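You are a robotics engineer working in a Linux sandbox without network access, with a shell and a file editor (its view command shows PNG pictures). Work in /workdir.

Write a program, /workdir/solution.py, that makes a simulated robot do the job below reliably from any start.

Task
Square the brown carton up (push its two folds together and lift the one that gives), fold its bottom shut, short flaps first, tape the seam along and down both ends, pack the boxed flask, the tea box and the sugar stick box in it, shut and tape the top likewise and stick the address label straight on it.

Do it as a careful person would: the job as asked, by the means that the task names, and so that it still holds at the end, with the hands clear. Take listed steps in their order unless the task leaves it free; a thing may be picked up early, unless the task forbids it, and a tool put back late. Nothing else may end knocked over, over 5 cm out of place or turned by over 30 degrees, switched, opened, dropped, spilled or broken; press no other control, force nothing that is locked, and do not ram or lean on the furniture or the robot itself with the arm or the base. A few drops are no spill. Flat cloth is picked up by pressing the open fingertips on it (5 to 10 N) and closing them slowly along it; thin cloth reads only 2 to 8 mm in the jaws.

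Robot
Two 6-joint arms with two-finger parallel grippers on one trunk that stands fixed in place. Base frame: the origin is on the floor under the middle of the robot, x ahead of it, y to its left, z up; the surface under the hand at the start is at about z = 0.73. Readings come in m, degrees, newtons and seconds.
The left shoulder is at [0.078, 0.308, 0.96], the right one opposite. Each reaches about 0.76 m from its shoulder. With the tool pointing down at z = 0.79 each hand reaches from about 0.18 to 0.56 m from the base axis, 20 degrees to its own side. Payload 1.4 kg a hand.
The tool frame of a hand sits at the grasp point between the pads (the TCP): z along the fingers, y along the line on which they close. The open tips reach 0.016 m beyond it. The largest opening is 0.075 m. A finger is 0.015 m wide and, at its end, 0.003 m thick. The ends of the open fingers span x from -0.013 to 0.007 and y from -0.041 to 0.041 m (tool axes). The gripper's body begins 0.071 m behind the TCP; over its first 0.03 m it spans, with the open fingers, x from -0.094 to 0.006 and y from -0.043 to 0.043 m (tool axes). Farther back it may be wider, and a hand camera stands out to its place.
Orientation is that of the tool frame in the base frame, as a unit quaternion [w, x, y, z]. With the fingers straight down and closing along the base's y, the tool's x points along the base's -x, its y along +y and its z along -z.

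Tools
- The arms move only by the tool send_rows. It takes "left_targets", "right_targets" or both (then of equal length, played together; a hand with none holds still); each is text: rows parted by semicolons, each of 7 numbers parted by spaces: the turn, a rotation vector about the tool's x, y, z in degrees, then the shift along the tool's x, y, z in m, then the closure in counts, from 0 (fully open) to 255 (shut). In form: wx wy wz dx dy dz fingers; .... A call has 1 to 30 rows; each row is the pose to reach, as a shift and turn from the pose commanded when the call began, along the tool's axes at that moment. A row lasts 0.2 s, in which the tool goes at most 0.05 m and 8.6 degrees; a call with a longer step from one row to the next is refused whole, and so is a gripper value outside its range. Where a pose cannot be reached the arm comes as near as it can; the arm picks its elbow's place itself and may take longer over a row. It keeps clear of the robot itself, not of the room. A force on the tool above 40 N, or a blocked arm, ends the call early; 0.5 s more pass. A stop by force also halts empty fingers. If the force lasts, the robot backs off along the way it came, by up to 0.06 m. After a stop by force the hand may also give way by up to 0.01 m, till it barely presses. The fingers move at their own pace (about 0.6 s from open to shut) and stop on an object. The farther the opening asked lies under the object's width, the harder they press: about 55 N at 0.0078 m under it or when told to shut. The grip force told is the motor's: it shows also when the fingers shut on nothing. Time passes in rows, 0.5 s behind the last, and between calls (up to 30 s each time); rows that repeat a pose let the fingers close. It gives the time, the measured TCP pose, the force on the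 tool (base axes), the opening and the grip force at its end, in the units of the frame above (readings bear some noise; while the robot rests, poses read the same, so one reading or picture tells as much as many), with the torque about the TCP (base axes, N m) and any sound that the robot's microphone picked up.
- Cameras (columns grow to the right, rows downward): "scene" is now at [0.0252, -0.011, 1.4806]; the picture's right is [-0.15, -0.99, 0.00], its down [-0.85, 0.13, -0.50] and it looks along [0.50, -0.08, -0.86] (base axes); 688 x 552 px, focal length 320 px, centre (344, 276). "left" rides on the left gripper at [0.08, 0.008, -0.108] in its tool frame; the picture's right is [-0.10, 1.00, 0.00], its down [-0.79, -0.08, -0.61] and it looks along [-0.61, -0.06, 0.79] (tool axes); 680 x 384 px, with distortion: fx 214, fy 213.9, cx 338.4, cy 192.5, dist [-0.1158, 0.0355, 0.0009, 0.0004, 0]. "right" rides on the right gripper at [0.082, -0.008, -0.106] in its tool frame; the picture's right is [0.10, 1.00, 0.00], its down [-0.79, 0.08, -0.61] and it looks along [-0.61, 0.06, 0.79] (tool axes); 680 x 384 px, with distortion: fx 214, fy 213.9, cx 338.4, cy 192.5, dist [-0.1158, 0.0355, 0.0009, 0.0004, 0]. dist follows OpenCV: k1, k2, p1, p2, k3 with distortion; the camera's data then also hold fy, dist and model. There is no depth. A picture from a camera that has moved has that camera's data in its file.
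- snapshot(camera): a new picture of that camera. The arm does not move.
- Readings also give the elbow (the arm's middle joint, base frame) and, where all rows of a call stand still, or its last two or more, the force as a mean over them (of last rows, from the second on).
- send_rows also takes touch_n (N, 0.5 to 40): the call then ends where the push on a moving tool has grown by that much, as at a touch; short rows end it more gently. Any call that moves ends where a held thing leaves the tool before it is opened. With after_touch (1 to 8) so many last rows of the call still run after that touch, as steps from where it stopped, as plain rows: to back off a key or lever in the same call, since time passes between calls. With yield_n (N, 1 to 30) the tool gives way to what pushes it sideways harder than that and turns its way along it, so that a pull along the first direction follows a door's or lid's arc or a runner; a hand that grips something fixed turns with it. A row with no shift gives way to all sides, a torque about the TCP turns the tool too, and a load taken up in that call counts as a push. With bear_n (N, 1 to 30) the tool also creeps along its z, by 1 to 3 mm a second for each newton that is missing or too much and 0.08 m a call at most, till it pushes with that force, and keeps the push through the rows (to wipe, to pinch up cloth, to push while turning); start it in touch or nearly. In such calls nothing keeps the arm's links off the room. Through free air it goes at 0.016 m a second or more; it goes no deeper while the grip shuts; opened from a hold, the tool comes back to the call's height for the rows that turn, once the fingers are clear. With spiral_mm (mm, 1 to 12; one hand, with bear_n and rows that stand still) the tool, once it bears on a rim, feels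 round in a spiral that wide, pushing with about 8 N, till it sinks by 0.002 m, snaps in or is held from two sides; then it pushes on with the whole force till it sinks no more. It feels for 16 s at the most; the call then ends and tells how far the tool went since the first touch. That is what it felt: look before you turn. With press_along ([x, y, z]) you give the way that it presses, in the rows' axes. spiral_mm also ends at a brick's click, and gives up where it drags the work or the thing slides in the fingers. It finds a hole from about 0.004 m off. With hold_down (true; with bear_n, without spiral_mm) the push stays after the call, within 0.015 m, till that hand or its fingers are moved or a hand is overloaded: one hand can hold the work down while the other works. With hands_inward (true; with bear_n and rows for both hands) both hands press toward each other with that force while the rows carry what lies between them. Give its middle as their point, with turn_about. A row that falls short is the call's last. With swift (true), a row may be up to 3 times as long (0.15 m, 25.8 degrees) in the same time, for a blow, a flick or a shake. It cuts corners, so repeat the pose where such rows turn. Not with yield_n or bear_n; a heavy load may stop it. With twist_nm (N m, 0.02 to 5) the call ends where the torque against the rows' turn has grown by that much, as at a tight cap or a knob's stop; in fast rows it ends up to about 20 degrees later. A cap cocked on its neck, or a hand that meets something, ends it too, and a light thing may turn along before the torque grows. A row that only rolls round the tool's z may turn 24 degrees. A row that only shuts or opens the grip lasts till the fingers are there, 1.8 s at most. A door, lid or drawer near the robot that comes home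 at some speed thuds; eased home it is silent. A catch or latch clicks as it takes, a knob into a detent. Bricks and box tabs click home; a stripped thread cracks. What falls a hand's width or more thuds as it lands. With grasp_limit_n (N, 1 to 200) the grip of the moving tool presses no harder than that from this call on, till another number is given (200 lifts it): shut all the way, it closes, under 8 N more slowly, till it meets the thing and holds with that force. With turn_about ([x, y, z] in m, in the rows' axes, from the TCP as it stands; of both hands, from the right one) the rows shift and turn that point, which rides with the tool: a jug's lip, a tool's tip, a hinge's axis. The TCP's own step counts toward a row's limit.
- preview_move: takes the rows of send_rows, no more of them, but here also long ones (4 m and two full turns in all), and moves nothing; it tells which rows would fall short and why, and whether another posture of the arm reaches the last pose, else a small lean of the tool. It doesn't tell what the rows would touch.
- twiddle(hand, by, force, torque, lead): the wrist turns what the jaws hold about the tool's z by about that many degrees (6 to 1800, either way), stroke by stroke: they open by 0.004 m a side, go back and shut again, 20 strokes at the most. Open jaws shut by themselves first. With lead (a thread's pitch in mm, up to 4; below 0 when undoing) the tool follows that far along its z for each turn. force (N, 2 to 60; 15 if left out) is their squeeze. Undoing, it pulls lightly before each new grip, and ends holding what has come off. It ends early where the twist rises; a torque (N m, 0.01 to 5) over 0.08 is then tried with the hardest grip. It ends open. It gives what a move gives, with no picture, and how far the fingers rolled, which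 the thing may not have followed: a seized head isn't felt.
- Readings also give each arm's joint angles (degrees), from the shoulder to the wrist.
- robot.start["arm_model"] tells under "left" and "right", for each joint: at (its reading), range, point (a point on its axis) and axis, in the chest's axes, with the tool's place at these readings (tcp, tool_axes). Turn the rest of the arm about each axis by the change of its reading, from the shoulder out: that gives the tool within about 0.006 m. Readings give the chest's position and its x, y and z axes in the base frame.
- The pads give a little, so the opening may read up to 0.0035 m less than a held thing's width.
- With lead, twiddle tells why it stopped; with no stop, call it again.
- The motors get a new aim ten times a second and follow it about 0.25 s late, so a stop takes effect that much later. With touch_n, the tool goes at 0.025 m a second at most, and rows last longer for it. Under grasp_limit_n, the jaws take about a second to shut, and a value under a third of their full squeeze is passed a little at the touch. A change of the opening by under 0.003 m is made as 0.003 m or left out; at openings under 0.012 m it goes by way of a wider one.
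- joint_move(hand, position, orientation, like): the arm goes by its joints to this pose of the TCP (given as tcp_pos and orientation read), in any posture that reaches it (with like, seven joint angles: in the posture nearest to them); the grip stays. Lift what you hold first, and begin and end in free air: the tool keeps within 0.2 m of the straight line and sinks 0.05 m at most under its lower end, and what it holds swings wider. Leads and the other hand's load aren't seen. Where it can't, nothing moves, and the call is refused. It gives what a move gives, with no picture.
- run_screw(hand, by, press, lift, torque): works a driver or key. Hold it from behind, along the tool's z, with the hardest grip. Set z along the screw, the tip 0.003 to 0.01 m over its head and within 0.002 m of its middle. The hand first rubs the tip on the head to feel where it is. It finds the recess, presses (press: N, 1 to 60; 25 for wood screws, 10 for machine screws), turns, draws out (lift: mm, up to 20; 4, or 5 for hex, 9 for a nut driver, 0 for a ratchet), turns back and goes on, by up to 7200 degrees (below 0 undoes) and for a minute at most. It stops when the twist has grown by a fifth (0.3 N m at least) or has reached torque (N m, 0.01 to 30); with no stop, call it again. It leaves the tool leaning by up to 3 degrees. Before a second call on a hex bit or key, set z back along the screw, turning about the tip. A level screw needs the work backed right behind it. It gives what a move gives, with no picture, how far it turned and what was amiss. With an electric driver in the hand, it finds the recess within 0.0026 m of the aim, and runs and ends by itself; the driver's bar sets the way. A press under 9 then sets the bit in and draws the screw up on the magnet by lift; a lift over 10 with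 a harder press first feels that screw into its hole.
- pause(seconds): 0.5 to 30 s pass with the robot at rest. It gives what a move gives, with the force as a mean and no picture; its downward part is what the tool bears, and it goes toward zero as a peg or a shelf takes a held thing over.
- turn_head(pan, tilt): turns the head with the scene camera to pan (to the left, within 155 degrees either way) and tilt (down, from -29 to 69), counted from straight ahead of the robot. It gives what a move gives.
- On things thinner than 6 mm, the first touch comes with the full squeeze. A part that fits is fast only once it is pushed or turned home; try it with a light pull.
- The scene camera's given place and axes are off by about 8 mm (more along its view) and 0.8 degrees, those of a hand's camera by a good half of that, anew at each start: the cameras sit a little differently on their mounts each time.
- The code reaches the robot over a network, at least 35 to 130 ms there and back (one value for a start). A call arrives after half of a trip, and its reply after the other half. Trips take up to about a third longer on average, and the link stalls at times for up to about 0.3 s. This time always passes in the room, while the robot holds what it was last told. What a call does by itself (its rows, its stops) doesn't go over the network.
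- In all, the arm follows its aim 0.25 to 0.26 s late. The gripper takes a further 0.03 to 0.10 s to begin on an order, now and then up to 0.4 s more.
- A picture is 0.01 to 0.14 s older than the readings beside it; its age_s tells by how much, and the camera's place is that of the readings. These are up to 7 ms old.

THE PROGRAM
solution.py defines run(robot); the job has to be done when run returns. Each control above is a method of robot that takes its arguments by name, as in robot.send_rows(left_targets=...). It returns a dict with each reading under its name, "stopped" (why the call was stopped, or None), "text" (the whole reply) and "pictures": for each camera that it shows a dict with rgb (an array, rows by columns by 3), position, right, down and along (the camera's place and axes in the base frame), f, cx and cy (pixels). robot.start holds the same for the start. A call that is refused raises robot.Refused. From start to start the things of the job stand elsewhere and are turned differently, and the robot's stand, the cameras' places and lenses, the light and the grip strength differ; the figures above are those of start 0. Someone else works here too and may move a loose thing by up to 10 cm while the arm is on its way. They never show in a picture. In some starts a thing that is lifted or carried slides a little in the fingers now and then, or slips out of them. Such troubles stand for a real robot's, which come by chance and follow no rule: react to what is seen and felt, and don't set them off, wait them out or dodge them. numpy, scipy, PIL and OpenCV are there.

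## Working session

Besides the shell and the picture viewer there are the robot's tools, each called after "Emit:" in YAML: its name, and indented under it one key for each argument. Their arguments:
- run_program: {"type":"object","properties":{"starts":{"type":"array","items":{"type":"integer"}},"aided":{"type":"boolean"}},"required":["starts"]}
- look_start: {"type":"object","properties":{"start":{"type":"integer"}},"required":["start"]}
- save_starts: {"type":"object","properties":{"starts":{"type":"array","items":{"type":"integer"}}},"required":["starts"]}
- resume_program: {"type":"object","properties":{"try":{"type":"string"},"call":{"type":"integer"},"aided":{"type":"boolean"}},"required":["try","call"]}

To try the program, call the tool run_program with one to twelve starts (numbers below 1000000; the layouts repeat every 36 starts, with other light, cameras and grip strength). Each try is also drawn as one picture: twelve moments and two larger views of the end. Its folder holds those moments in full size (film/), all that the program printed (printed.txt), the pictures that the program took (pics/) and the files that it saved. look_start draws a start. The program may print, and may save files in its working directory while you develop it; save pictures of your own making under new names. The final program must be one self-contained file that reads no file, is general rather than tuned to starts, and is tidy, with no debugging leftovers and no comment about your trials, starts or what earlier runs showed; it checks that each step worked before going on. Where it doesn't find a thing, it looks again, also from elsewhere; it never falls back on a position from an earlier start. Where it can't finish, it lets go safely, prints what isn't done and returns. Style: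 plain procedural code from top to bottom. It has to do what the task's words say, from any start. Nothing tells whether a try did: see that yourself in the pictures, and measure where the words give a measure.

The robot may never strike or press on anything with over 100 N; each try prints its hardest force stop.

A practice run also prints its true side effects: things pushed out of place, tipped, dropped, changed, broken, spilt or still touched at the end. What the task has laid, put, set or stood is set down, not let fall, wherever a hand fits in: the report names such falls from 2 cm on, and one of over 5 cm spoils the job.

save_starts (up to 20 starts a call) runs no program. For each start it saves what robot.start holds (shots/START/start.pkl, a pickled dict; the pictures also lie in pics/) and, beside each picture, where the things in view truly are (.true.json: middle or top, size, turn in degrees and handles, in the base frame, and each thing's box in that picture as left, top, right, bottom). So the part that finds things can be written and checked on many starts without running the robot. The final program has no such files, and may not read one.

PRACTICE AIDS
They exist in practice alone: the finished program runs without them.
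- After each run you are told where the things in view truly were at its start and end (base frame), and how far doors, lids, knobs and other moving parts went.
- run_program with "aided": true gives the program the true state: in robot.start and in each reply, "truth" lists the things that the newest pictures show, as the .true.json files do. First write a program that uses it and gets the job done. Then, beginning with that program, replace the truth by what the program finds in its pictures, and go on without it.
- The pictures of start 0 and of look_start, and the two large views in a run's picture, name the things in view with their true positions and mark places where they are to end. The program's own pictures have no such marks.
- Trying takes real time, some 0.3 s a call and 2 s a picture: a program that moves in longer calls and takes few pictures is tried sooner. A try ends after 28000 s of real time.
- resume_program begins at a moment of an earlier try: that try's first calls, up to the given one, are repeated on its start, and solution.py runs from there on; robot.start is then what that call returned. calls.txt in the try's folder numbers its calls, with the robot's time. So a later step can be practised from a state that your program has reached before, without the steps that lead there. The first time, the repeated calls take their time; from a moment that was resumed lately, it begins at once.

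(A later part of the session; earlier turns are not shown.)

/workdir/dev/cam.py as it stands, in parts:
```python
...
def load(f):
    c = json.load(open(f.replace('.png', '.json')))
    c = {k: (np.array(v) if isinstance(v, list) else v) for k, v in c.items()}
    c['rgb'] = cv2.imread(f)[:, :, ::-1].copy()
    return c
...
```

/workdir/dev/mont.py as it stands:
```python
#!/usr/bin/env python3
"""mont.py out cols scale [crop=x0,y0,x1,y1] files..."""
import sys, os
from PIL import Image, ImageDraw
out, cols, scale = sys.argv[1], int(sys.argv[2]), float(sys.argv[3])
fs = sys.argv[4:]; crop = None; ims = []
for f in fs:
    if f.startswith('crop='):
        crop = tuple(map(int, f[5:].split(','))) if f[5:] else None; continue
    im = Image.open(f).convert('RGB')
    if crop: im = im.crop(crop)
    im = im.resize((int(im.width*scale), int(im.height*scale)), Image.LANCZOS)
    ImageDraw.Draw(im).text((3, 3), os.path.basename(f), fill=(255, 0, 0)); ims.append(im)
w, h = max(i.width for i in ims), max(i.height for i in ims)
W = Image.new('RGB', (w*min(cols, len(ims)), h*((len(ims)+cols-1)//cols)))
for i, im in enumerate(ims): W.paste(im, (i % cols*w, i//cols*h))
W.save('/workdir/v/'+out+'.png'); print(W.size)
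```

Emit:
resume_program:
  try: "027_start22"
  call: 66
  aided: true

```text
start 22: the program ran to its end; ended at 133 s after 34 calls; force stops 0; side effects: none; picture: runs/028_start22/film.png
truly, at the start (base frame, m): brown carton middle [0.445, -0.163, 0.732], turned -85.0 degrees; boxed flask middle [0.38, 0.192, 0.757], turned -95.0 degrees; brown carton inside top [0.401, -0.167, 0.818], turned -85.0 degrees; tea box middle [0.498, 0.166, 0.751], turned -114.0 degrees; sugar stick box middle [0.627, 0.003, 0.747], turned 144.0 degrees; address label middle [0.614, 0.207, 0.805], turned -104.0 degrees; brown carton left bottom flap middle [0.353, -0.136, 0.739], turned to 0.0 degrees (shut 90.0, open 0.0); brown carton front bottom flap middle [0.352, -0.171, 0.732], turned to 0.0 degrees (shut 90.0, open 0.0); brown carton left wall middle [0.442, -0.128, 0.739], turned to 2.0 degrees (shut 90.0, open 0.0); brown carton back bottom flap middle [0.366, -0.34, 0.742], turned to 0.0 degrees (shut 90.0, open 0.0); brown carton left top flap middle [0.532, -0.12, 0.739], turned to 0.0 degrees (shut 90.0, open 0.0); brown carton back wall middle [0.459, -0.332, 0.742], turned to 178.0 degrees (shut 90.0, open 0.0); brown carton front top flap middle [0.539, -0.155, 0.732], turned to 0.0 degrees (shut 90.0, open 0.0); brown carton back top flap middle [0.553, -0.324, 0.742], turned to 0.0 degrees (shut 90.0, open 0.0)
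truly, at the end (base frame, m): brown carton middle [0.392, -0.016, 0.732], turned -82.0 degrees; boxed flask middle [0.392, 0.387, 0.757], turned 174.0 degrees; brown carton inside top [0.348, -0.022, 0.818], turned -82.0 degrees; tea box middle [0.49, 0.181, 0.751], turned -124.0 degrees; sugar stick box middle [0.491, 0.302, 0.747], turned 177.0 degrees; address label middle [0.608, 0.232, 0.805], turned -118.0 degrees; brown carton back wall middle [0.408, -0.128, 0.862], turned to 132.0 degrees (shut 90.0, open 0.0); brown carton back bottom flap middle [0.315, -0.141, 0.862], turned to 0.1 degrees (shut 90.0, open 0.0); brown carton back top flap middle [0.501, -0.115, 0.862], turned to 0.5 degrees (shut 90.0, open 0.0); brown carton right wall middle [0.417, -0.192, 0.796], turned to 48.0 degrees (shut 90.0, open 0.0); brown carton right bottom flap middle [0.328, -0.205, 0.796], turned to -0.0 degrees (shut 90.0, open 0.0); brown carton right top flap middle [0.506, -0.18, 0.796], turned to -0.0 degrees (shut 90.0, open 0.0); brown carton left wall middle [0.383, 0.048, 0.798], turned to 48.0 degrees (shut 90.0, open 0.0); brown carton left top flap middle [0.472, 0.06, 0.798], turned to 0.3 degrees (shut 90.0, open 0.0); brown carton left bottom flap middle [0.294, 0.035, 0.798], turned to -0.0 degrees (shut 90.0, open 0.0); brown carton front bottom flap middle [0.299, -0.029, 0.732], turned to 0.2 degrees (shut 90.0, open 0.0)
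truly, parts that move: brown carton left bottom flap turns from 90 (shut) to 0 (open) degrees: 0 at the start, 0 to 0 on the way, -0 at the end; brown carton front bottom flap turns from 90 (shut) to 0 (open) degrees: 0 at the start, 0 to 0.2 on the way, 0.2 at the end; brown carton left wall turns from 90 (shut) to 0 (open) degrees: 2 at the start, 2 to 135 on the way, 48 at the end; brown carton back bottom flap turns from 90 (shut) to 0 (open) degrees: 0 at the start, 0 to 0.1 on the way, 0.1 at the end; brown carton left top flap turns from 90 (shut) to 0 (open) degrees: 0 at the start, 0 to 0.3 on the way, 0.3 at the end; brown carton back wall turns from 90 (shut) to 0 (open) degrees: 178 at the start, 45 to 178 on the way, 132 at the end; brown carton front top flap turns from 90 (shut) to 0 (open) degrees: 0 at the start, 0 to 0.2 on the way, 0.2 at the end; brown carton back top flap turns from 90 (shut) to 0 (open) degrees: 0 at the start, 0 to 0.5 on the way, 0.5 at the end
squeeze t=94.2 | l p=[0.38,0.019,0.826] e=[4,22,-15] r=[3.4,1.2,4.0] F=[-2,7,1] o=0.0000 | r p=[0.417,-0.248,0.824] e=[17,-22,1] r=[-3.1,-3.3,-4.0] F=[2,-7,0] o=0.0000
   T: lw=83 ([0.411, -0.102, 0.732], -82.0, 0)
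   T: lw=78 ([0.397, -0.033, 0.732], -83.0, 0)
down t=101.0 | l p=[0.413,0.066,0.888] e=[0,-1,5] r=[-0.7,-0.2,0.1] F=[0,0,1] o=0.0000 | r p=[0.418,-0.165,0.897] e=[3,1,14] r=[1.4,0.0,-1.3] F=[0,-1,3] o=0.0000
   T: lw=58 ([0.393, -0.018, 0.732], -82.0, 0)
   T: lw=48 ([0.392, -0.016, 0.732], -82.0, 0)
   T: lw=48 ([0.392, -0.016, 0.732], -82.0, 0)
90 t=110.2 | l p=[0.41,0.029,0.934] e=[1,0,4] r=[-0.4,-0.2,0.0] F=[0,1,1] o=0.0000 | r p=[0.409,-0.129,0.934] e=[0,0,4] r=[0.2,-0.4,0.1] F=[-1,0,0] o=0.0000
   T: lw=48 ([0.392, -0.016, 0.732], -82.0, 0)
   T: lw=48 ([0.392, -0.016, 0.732], -82.0, 0)
   T: lw=48 ([0.392, -0.016, 0.732], -82.0, 0)
   T: lw=48 ([0.392, -0.016, 0.732], -82.0, 0)
   T: lw=48 ([0.392, -0.016, 0.732], -82.0, 0)
   T: lw=48 ([0.392, -0.016, 0.732], -82.0, 0)
   T: lw=48 ([0.392, -0.016, 0.732], -82.0, 0)
   T: lw=48 ([0.392, -0.016, 0.732], -82.0, 0)
```

View /workdir/runs/028_start22/film.png

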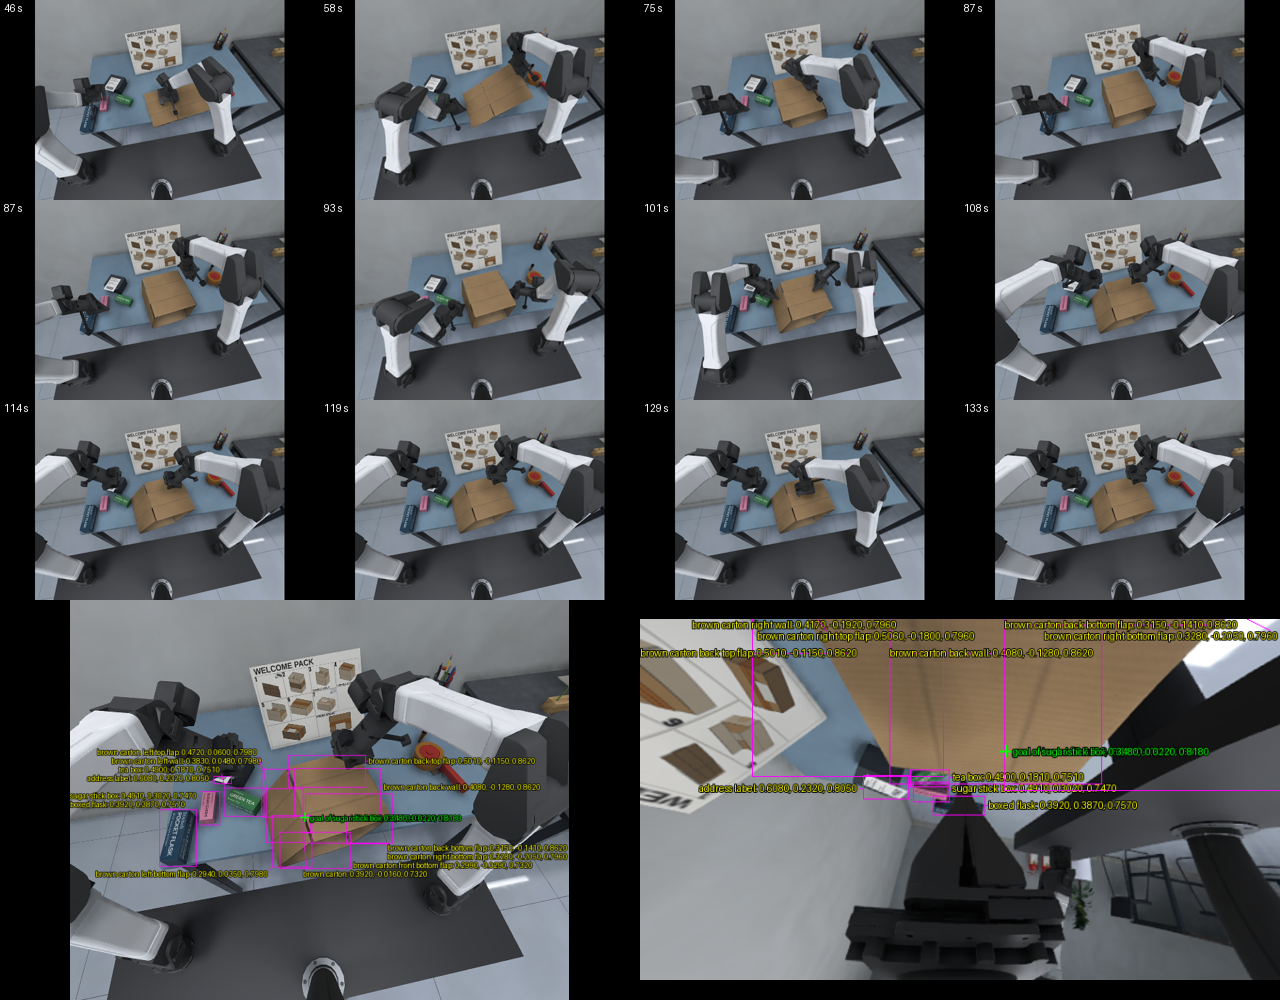

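```bash
cd /workdir; P=runs/028_start22/pics; python dev/mont.py out 2 2 crop=150,170,490,390 $(ls $P/*scene.png | tail -14 | sed -n '3p;4p') ; python - <<'E'
import pickle,numpy as np
L,S=pickle.load(open('/workdir/runs/028_start22/log.pkl','rb'))
for r,a in L[:5]:
    print(r['time_s'],[(h,r[h+'_tcp_pos'],np.round(a[h][0],3).tolist(),r[h+'_wrist_force']) for h in ('left','right')])
E
```

```text
(1360, 440)
92.8 [('left', [0.3805, 0.0315, 0.8215], [0.38, 0.031, 0.821], [0.1, 0.2, 1.0]), ('right', [0.42, -0.2577, 0.8236], [0.42, -0.256, 0.821], [0.4, -0.7, 1.2])]
94.2 [('left', [0.3801, 0.0191, 0.8259], [0.376, -0.002, 0.841], [-2.1, 7.2, 1.0]), ('right', [0.4173, -0.2475, 0.8236], [0.401, -0.225, 0.823], [1.9, -6.9, -0.2])]
97.5 [('left', [0.3944, 0.0347, 0.9297], [0.395, 0.034, 0.931], [-3.3, 1.1, -0.2]), ('right', [0.406, -0.1971, 0.9233], [0.406, -0.195, 0.924], [-0.1, 0.6, -1.1])]
101.0 [('left', [0.4128, 0.0661, 0.8877], [0.413, 0.067, 0.883], [0.5, -0.4, 0.9]), ('right', [0.418, -0.1651, 0.897], [0.415, -0.166, 0.883], [-0.2, -1.1, 2.9])]
102.7 [('left', [0.4134, 0.1231, 0.8788], [0.414, 0.125, 0.877], [-2.5, -0.5, -0.1]), ('right', [0.4138, -0.2244, 0.8798], [0.414, -0.225, 0.877], [2.8, -0.4, -0.5])]
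```

View /workdir/v/out.png

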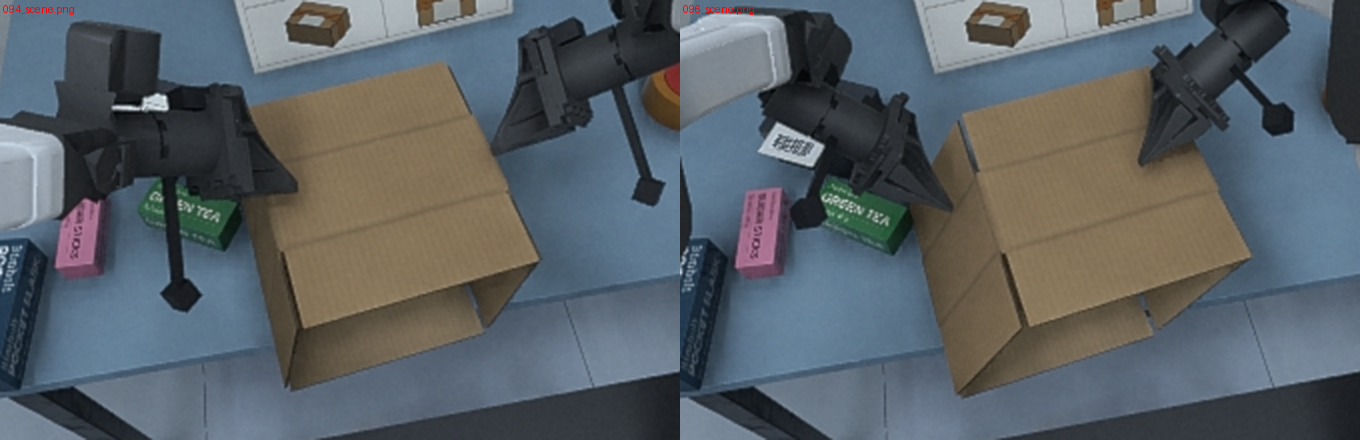

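```bash
cd /workdir; P=runs/028_start22/pics; ls $P/*scene.png | tr '\n' ' ' | sed 's#runs/028_start22/pics/##g'; python dev/mont.py out 2 2 crop=150,170,490,390 $(ls $P/*scene.png | tail -14 | sed -n '1p;2p')
```

```text
083_scene.png 084_scene.png 085_scene.png 092_scene.png 094_scene.png 096_scene.png 098_scene.png 102_scene.png 104_scene.png 106_scene.png 108_scene.png 110_scene.png 112_scene.png 114_scene.png 116_scene.png 118_scene.png (1360, 440)
```

View /workdir/v/out.png

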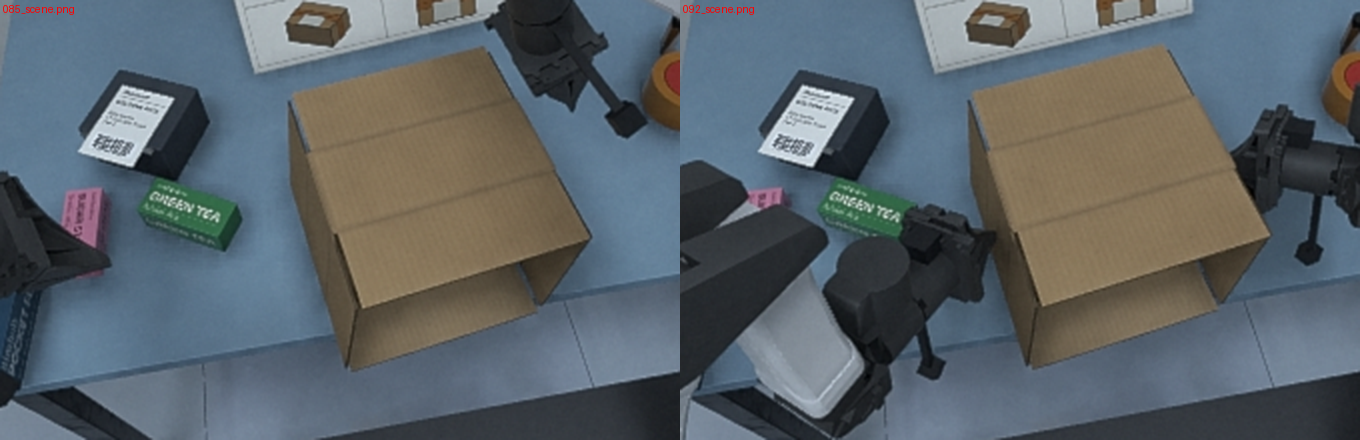

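```bash
cd /workdir; ls dev runs | head -80
```

```text
pitch range by z (rows) and radial distance of TCP from J1 (cols)
           0.20      0.25      0.30      0.35      0.40      0.45      0.50      0.55      0.60      0.65      0.70
0.75    60..150   46..140   34..130   30..120   24..110   18.. 98   12.. 86    6.. 74    0.. 62  -10.. 50  -22.. 36
0.80    54..146   44..136   30..126   22..116   18..108   14.. 98   10.. 86    4.. 74   -2.. 62  -12.. 50  -30.. 36
0.85    44..138   38..128   28..120   16..112   12..102    8.. 94    4.. 82    0.. 70   -6.. 60  -14.. 48  -36.. 34
0.90    30..128   28..120   20..112    8..104    6.. 98    2.. 88    0.. 78   -6.. 68  -10.. 56  -18.. 44  -30.. 32
0.95    22..112   16..108   12..102    0.. 96   -2.. 90   -4.. 84   -6.. 74  -10.. 62  -14.. 52  -22.. 40  -32.. 28
1.00    14.. 96    4.. 96    2.. 92  -10.. 88  -10.. 82  -10.. 76  -12.. 68  -16.. 56  -20.. 46  -26.. 36  -38.. 24
1.05     8.. 82   -8.. 82  -10.. 82  -18.. 78  -16.. 74  -18.. 68  -18.. 60  -22.. 50  -26.. 40  -32.. 30  -44.. 18
1.10    -2.. 68  -20.. 70  -22.. 70  -26.. 68  -24.. 66  -24.. 60  -26.. 52  -28.. 42  -32.. 34  -38.. 24  -56.. 12
1.15   -14.. 56  -32.. 60  -36.. 60  -34.. 58  -32.. 56  -30.. 50  -32.. 42  -34.. 34  -38.. 26  -44.. 16  -56..  4
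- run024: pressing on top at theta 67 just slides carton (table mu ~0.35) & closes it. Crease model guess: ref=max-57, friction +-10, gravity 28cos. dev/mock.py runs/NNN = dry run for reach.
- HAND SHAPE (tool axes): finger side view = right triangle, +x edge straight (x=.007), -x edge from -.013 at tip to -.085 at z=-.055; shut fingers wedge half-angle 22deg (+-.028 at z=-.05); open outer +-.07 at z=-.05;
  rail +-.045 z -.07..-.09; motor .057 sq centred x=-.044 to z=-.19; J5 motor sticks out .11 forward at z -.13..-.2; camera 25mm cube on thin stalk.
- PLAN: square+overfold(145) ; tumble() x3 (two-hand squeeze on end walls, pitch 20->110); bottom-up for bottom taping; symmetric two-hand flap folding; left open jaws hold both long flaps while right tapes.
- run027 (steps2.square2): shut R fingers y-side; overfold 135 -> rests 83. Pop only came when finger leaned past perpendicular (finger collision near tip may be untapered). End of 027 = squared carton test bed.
dev:
build.sh
cam.py
dbg.py
ex1.py
ex10.py
ex2.py
ex3.py
ex4.py
ex5.py
ex6.py
ex7.py
ex8.py
ex9.py
gun.py
kin.py
mock.py
mont.py
motion.py
steps.py
steps2.py
t.py

runs:
003_start25
004_start25
005_start25
006_start25
007_start29
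008_start29
009_start29
010_start29
011_start22
012_start22
013_start22
014_start22
015_start22
016_start22
017_start22
018_start22
019_start22
020_start22
021_start22
022_start22
023_start22
024_start22
025_start22
026_start22
027_start22
028_start22
```

```bash
cd /workdir/dev; cat kin.py motion.py dbg.py
```

```text
import numpy as np
from scipy.spatial.transform import Rotation as Rot
np.set_printoptions(precision=4, suppress=True, linewidth=160)

SIDE = {"left": 1.0, "right": -1.0}
LIMITS = np.array([[-148, 173], [-88, 118], [2, 175], [-88, 88], [2, 178], [-118, 118]], float)
X, Y, Z = np.eye(3)


def unit(v):
    v = np.asarray(v, float)
    return v / np.linalg.norm(v)


def turn(axis, degrees):
    return Rot.from_rotvec(unit(axis) * np.radians(degrees)).as_matrix()


def frame(z, x=None, y=None):
    z = unit(z)
    if x is None:
        x = np.cross(y, z)
    x = unit(x - z * (np.asarray(x) @ z))
    return np.column_stack([x, np.cross(z, x), z])


def quat_matrix(q):
    return Rot.from_quat([q[1], q[2], q[3], q[0]]).as_matrix()


def matrix_quat(m):
    x, y, z, w = Rot.from_matrix(m).as_quat()
    return [float(w), float(x), float(y), float(z)]


def fk(hand, q):
    """points: shoulder, elbow, wrist pitch, wrist centre, tcp; and the tool axes"""
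    s = -SIDE[hand]
    r1 = turn(Z, s * q[0])
    p1 = np.array([0.06, 0.3 * SIDE[hand], 0.96]) + r1 @ [0.02, 0, 0]
    r2 = r1 @ turn(Y, q[1])
    p2 = p1 + r2 @ [0, 0, 0.264]
    r3 = r2 @ turn(Y, q[2] - 90)
    p3 = p2 + r3 @ [0.245, 0, 0.06]
    r4 = r3 @ turn(Y, q[3] - 90)
    p4 = p3 + r4 @ [0, 0, -0.074]
    r6 = r4 @ turn(X, -s * (q[4] - 90)) @ turn(Z, -s * q[5])
    return [p1, p2, p3, p4, p4 + r6 @ [-0.044, 0, -0.1663]], r6 @ np.diag([-1.0, 1, -1])


def ik(hand, p, R):
    """joint angles (elbow up) and margin to the limits in degrees; negative when out of reach"""
    s = -SIDE[hand]
    w = p - R @ [0.044, 0, 0.1663] - np.array([0.06, 0.3 * SIDE[hand], 0.96])
    yaw = np.degrees(np.arctan2(w[1], w[0]))
    r1 = turn(Z, yaw)
    local = r1.T @ R @ np.diag([-1.0, 1, -1])
    z = -local[:, 2]
    pitch = np.arctan2(-z[2], z[0])
    if pitch < -np.pi / 2:
        pitch += 2 * np.pi
    side = np.degrees(np.arcsin(np.clip(z[1], -1, 1)))
    a = np.hypot(w[0], w[1]) - 0.02 - 0.074 * np.cos(pitch)
    b = w[2] + 0.074 * np.sin(pitch)
    d, l1, l2 = np.hypot(a, b), 0.264, np.hypot(0.245, 0.06)
    c = np.clip((l1 * l1 + d * d - l2 * l2) / (2 * l1 * d), -1, 1)
    e = np.clip((d * d - l1 * l1 - l2 * l2) / (2 * l1 * l2), -1, 1)
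    q2 = 90 - np.degrees(np.arctan2(b, a) + np.arccos(c))
    q3 = np.degrees(np.arccos(e) + np.arctan2(0.06, 0.245))
    q4 = np.degrees(pitch) - q2 - q3 + 90
    rest = (turn(Y, np.degrees(pitch) - 90) @ turn(X, side)).T @ local
    q = np.array([s * yaw, q2, q3, q4, 90 - s * side, -s * np.degrees(np.arctan2(rest[1, 0], rest[0, 0]))])
    margin = min((q - LIMITS[:, 0]).min(), (LIMITS[:, 1] - q).min(), (l1 + l2 - d) * 1000)
    return q, margin


STIFFNESS = np.array([80.0, 80, 80, 10, 10, 10])


def jacobian(hand, q):
    (p1, p2, p3, p4, tcp), R = fk(hand, q)
    s = -SIDE[hand]
    across = turn(Z, s * q[0]) @ Y
    ahead = turn(Z, s * q[0]) @ turn(Y, q[1] + q[2] + q[3] - 180) @ X
    joints = [(np.array([0.06, 0.3 * SIDE[hand], 0.96]), s * Z), (p1, across), (p2, across), (p3, across),
              (p4, -s * ahead), (p4, s * R[:, 2])]
    return np.array([np.r_[np.cross(a, tcp - p), a] for p, a in joints]).T


def leaning(hand, p, R, push, at=None, load=None):
    """The pose to command so that the soft arm stands at (p, R) while it exerts `push` at the point `at`
    and carries `load` = (weight, point)."""
    q = ik(hand, p, R)[0]
    wrench = np.r_[push, np.cross(at - p, push) if at is not None else np.zeros(3)]
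    if load:
        wrench = wrench + np.r_[load[0] * Z, np.cross(load[1] - p, load[0] * Z)]
    points, axes = fk(hand, q + np.degrees(jacobian(hand, q).T @ wrench / STIFFNESS))
    return points[-1], axes

STATE = {}
LOG = []
HANDS = ("left", "right")


class Trouble(Exception):
    pass


def tool(yaw, pitch, roll=0.0):
    return turn(Z, yaw) @ turn(Y, pitch - 90) @ np.diag([-1.0, 1, -1]) @ turn(Z, roll)


def begin(robot):
    STATE.update(robot=robot, last=robot.start, aim={}, grip={})
    for hand in HANDS:
        STATE["aim"][hand] = pose(hand)
        STATE["grip"][hand] = 0 if robot.start[hand + "_opening"] > 0.072 else 255


def pose(hand):
    last = STATE["last"]
    return np.array(last[hand + "_tcp_pos"]), quat_matrix(last[hand + "_orientation"])


def force(hand):
    return np.array(STATE["last"][hand + "_wrist_force"])


def opening(hand):
    return STATE["last"][hand + "_opening"]


def counts(width):
    return int(round(np.clip(255 * (1 - width / 0.075), 0, 255)))


def rotvec(m):
    return np.degrees(Rot.from_matrix(m).as_rotvec())


def jump(hand, p, R):
    STATE["last"] = STATE["robot"].joint_move(hand=hand, position=[float(v) for v in p], orientation=matrix_quat(R))
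    STATE["aim"][hand] = (np.array(p, float), R)


def follow(paths, speed=0.2, spin=40.0, **options):
    """paths: for each hand a list of (position, axes[, grip]); lists are played together."""
    rows = {hand: [] for hand in paths}
    now = {hand: STATE["aim"][hand] + (STATE["grip"][hand],) for hand in paths}
    for k in range(max(len(path) for path in paths.values())):
        goal, n = {}, 1
        for hand, path in paths.items():
            way = path[min(k, len(path) - 1)]
            goal[hand] = (np.asarray(way[0], float), way[1], way[2] if len(way) > 2 else now[hand][2])
            far = np.linalg.norm(goal[hand][0] - now[hand][0]) / (0.2 * speed)
            wide = np.linalg.norm(rotvec(now[hand][1].T @ way[1])) / (0.2 * spin)
            n = max(n, int(np.ceil(max(far, wide) - 1e-6)))
        for hand in paths:
            (p0, R0, _), (p1, R1, grip) = now[hand], goal[hand]
            w = Rot.from_matrix(R0.T @ R1).as_rotvec()
            for i in range(1, n + 1):
                rows[hand].append((p0 + (p1 - p0) * i / n, R0 @ Rot.from_rotvec(w * i / n).as_matrix(), grip))
        now = goal
    total = len(rows[next(iter(rows))])
    for hand in rows:
        worst = min((ik(hand, p, R)[1], i) for i, (p, R, _) in enumerate(rows[hand]))
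        if worst[0] < 0:
            print("REACH", hand, worst, total, rows[hand][worst[1]][0], ik(hand, *rows[hand][worst[1]][:2])[0])
    size = int(np.ceil(total / np.ceil(total / 30)))
    for first in range(0, total, size):
        texts = {}
        for hand in rows:
            p0, R0 = STATE["aim"][hand]
            texts[hand + "_targets"] = "; ".join(
                "%.3f %.3f %.3f %.5f %.5f %.5f %d" % (*rotvec(R0.T @ R), *(R0.T @ (p - p0)), grip)
                for p, R, grip in rows[hand][first:first + size])
        reply = STATE["last"] = STATE["robot"].send_rows(**texts, **options)
        for hand in rows:
            p, R, STATE["grip"][hand] = rows[hand][first:first + size][-1]
            STATE["aim"][hand] = pose(hand) if reply["stopped"] else (p, R)
        LOG.append(({k: v for k, v in reply.items() if k not in ("pictures", "truth", "text")}, dict(STATE["aim"])))
        if reply["stopped"]:
            print("STOP", reply["stopped"])
            return reply["stopped"]
    return None


def move(hand, *path, **options):
    return follow({hand: list(path)}, **options)


def set_grip(hand, grip, **options):
    p, R = STATE["aim"][hand]
    return move(hand, (p, R, grip), **options)


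def rep(tag, hands=HANDS):
    s = "%s t=%.1f" % (tag, STATE["last"]["time_s"])
    for h in hands:
        p, R = pose(h); pa, Ra = STATE["aim"][h]
        s += " | %s p=%s e=%s r=%s F=%s o=%.4f" % (h[0], p.round(3).tolist(), ((p - pa) * 1000).round().astype(int).tolist(), rotvec(R @ Ra.T).round(1).tolist(), force(h).round().astype(int).tolist(), opening(h))
    print(s.replace(", ", ","))


TRUTH = {}
SHOTS = []


def truth(camera="scene", show=True):
    r = STATE["robot"].snapshot(camera=camera)
    seen = {t["name"].replace("brown carton ", ""): t for t in r.get("truth", [])}
    TRUTH.update(seen)
    SHOTS.append((camera, {k: v for k, v in STATE["last"].items() if k not in ("pictures", "truth", "text")}, seen))
    if show:
        s = "  ".join("%s=%d" % ("".join(w[0] for w in n.split()[:2]) if "back" not in n else "k" + n.split()[1][0], t["now"]) for n, t in sorted(seen.items()) if "now" in t)
        c = seen.get("brown carton")
        s = " ".join(w for w in s.split() if not w.endswith("=0") and w[:2] not in ("kw", "rw")) if "lw" in s else s
        print("   T:", s, (c["centre"], c["yaw"], c["tilt"]) if c else "")
    return r["pictures"][camera]


def run(robot):
    begin(robot)
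    for t in robot.start.get("truth", []):
        TRUTH[t["name"].replace("brown carton ", "")] = t
    try:
        main(robot)
    finally:
        dump()


def park():
    for hand in HANDS:
        s = SIDE[hand]
        jump(hand, [0.2, 0.58 * s, 1.02], tool(60 * s, 75))


def dump():
    import pickle
    pickle.dump((LOG, SHOTS), open("log.pkl", "wb"))


def offset(hand):
    """joint lag: commanded minus measured"""
    return ik(hand, *STATE["aim"][hand])[0] - ik(hand, *pose(hand))[0]


def with_lag(hand, p, R, lag):
    points, axes = fk(hand, ik(hand, p, R)[0] + lag)
    return points[-1], axes
```

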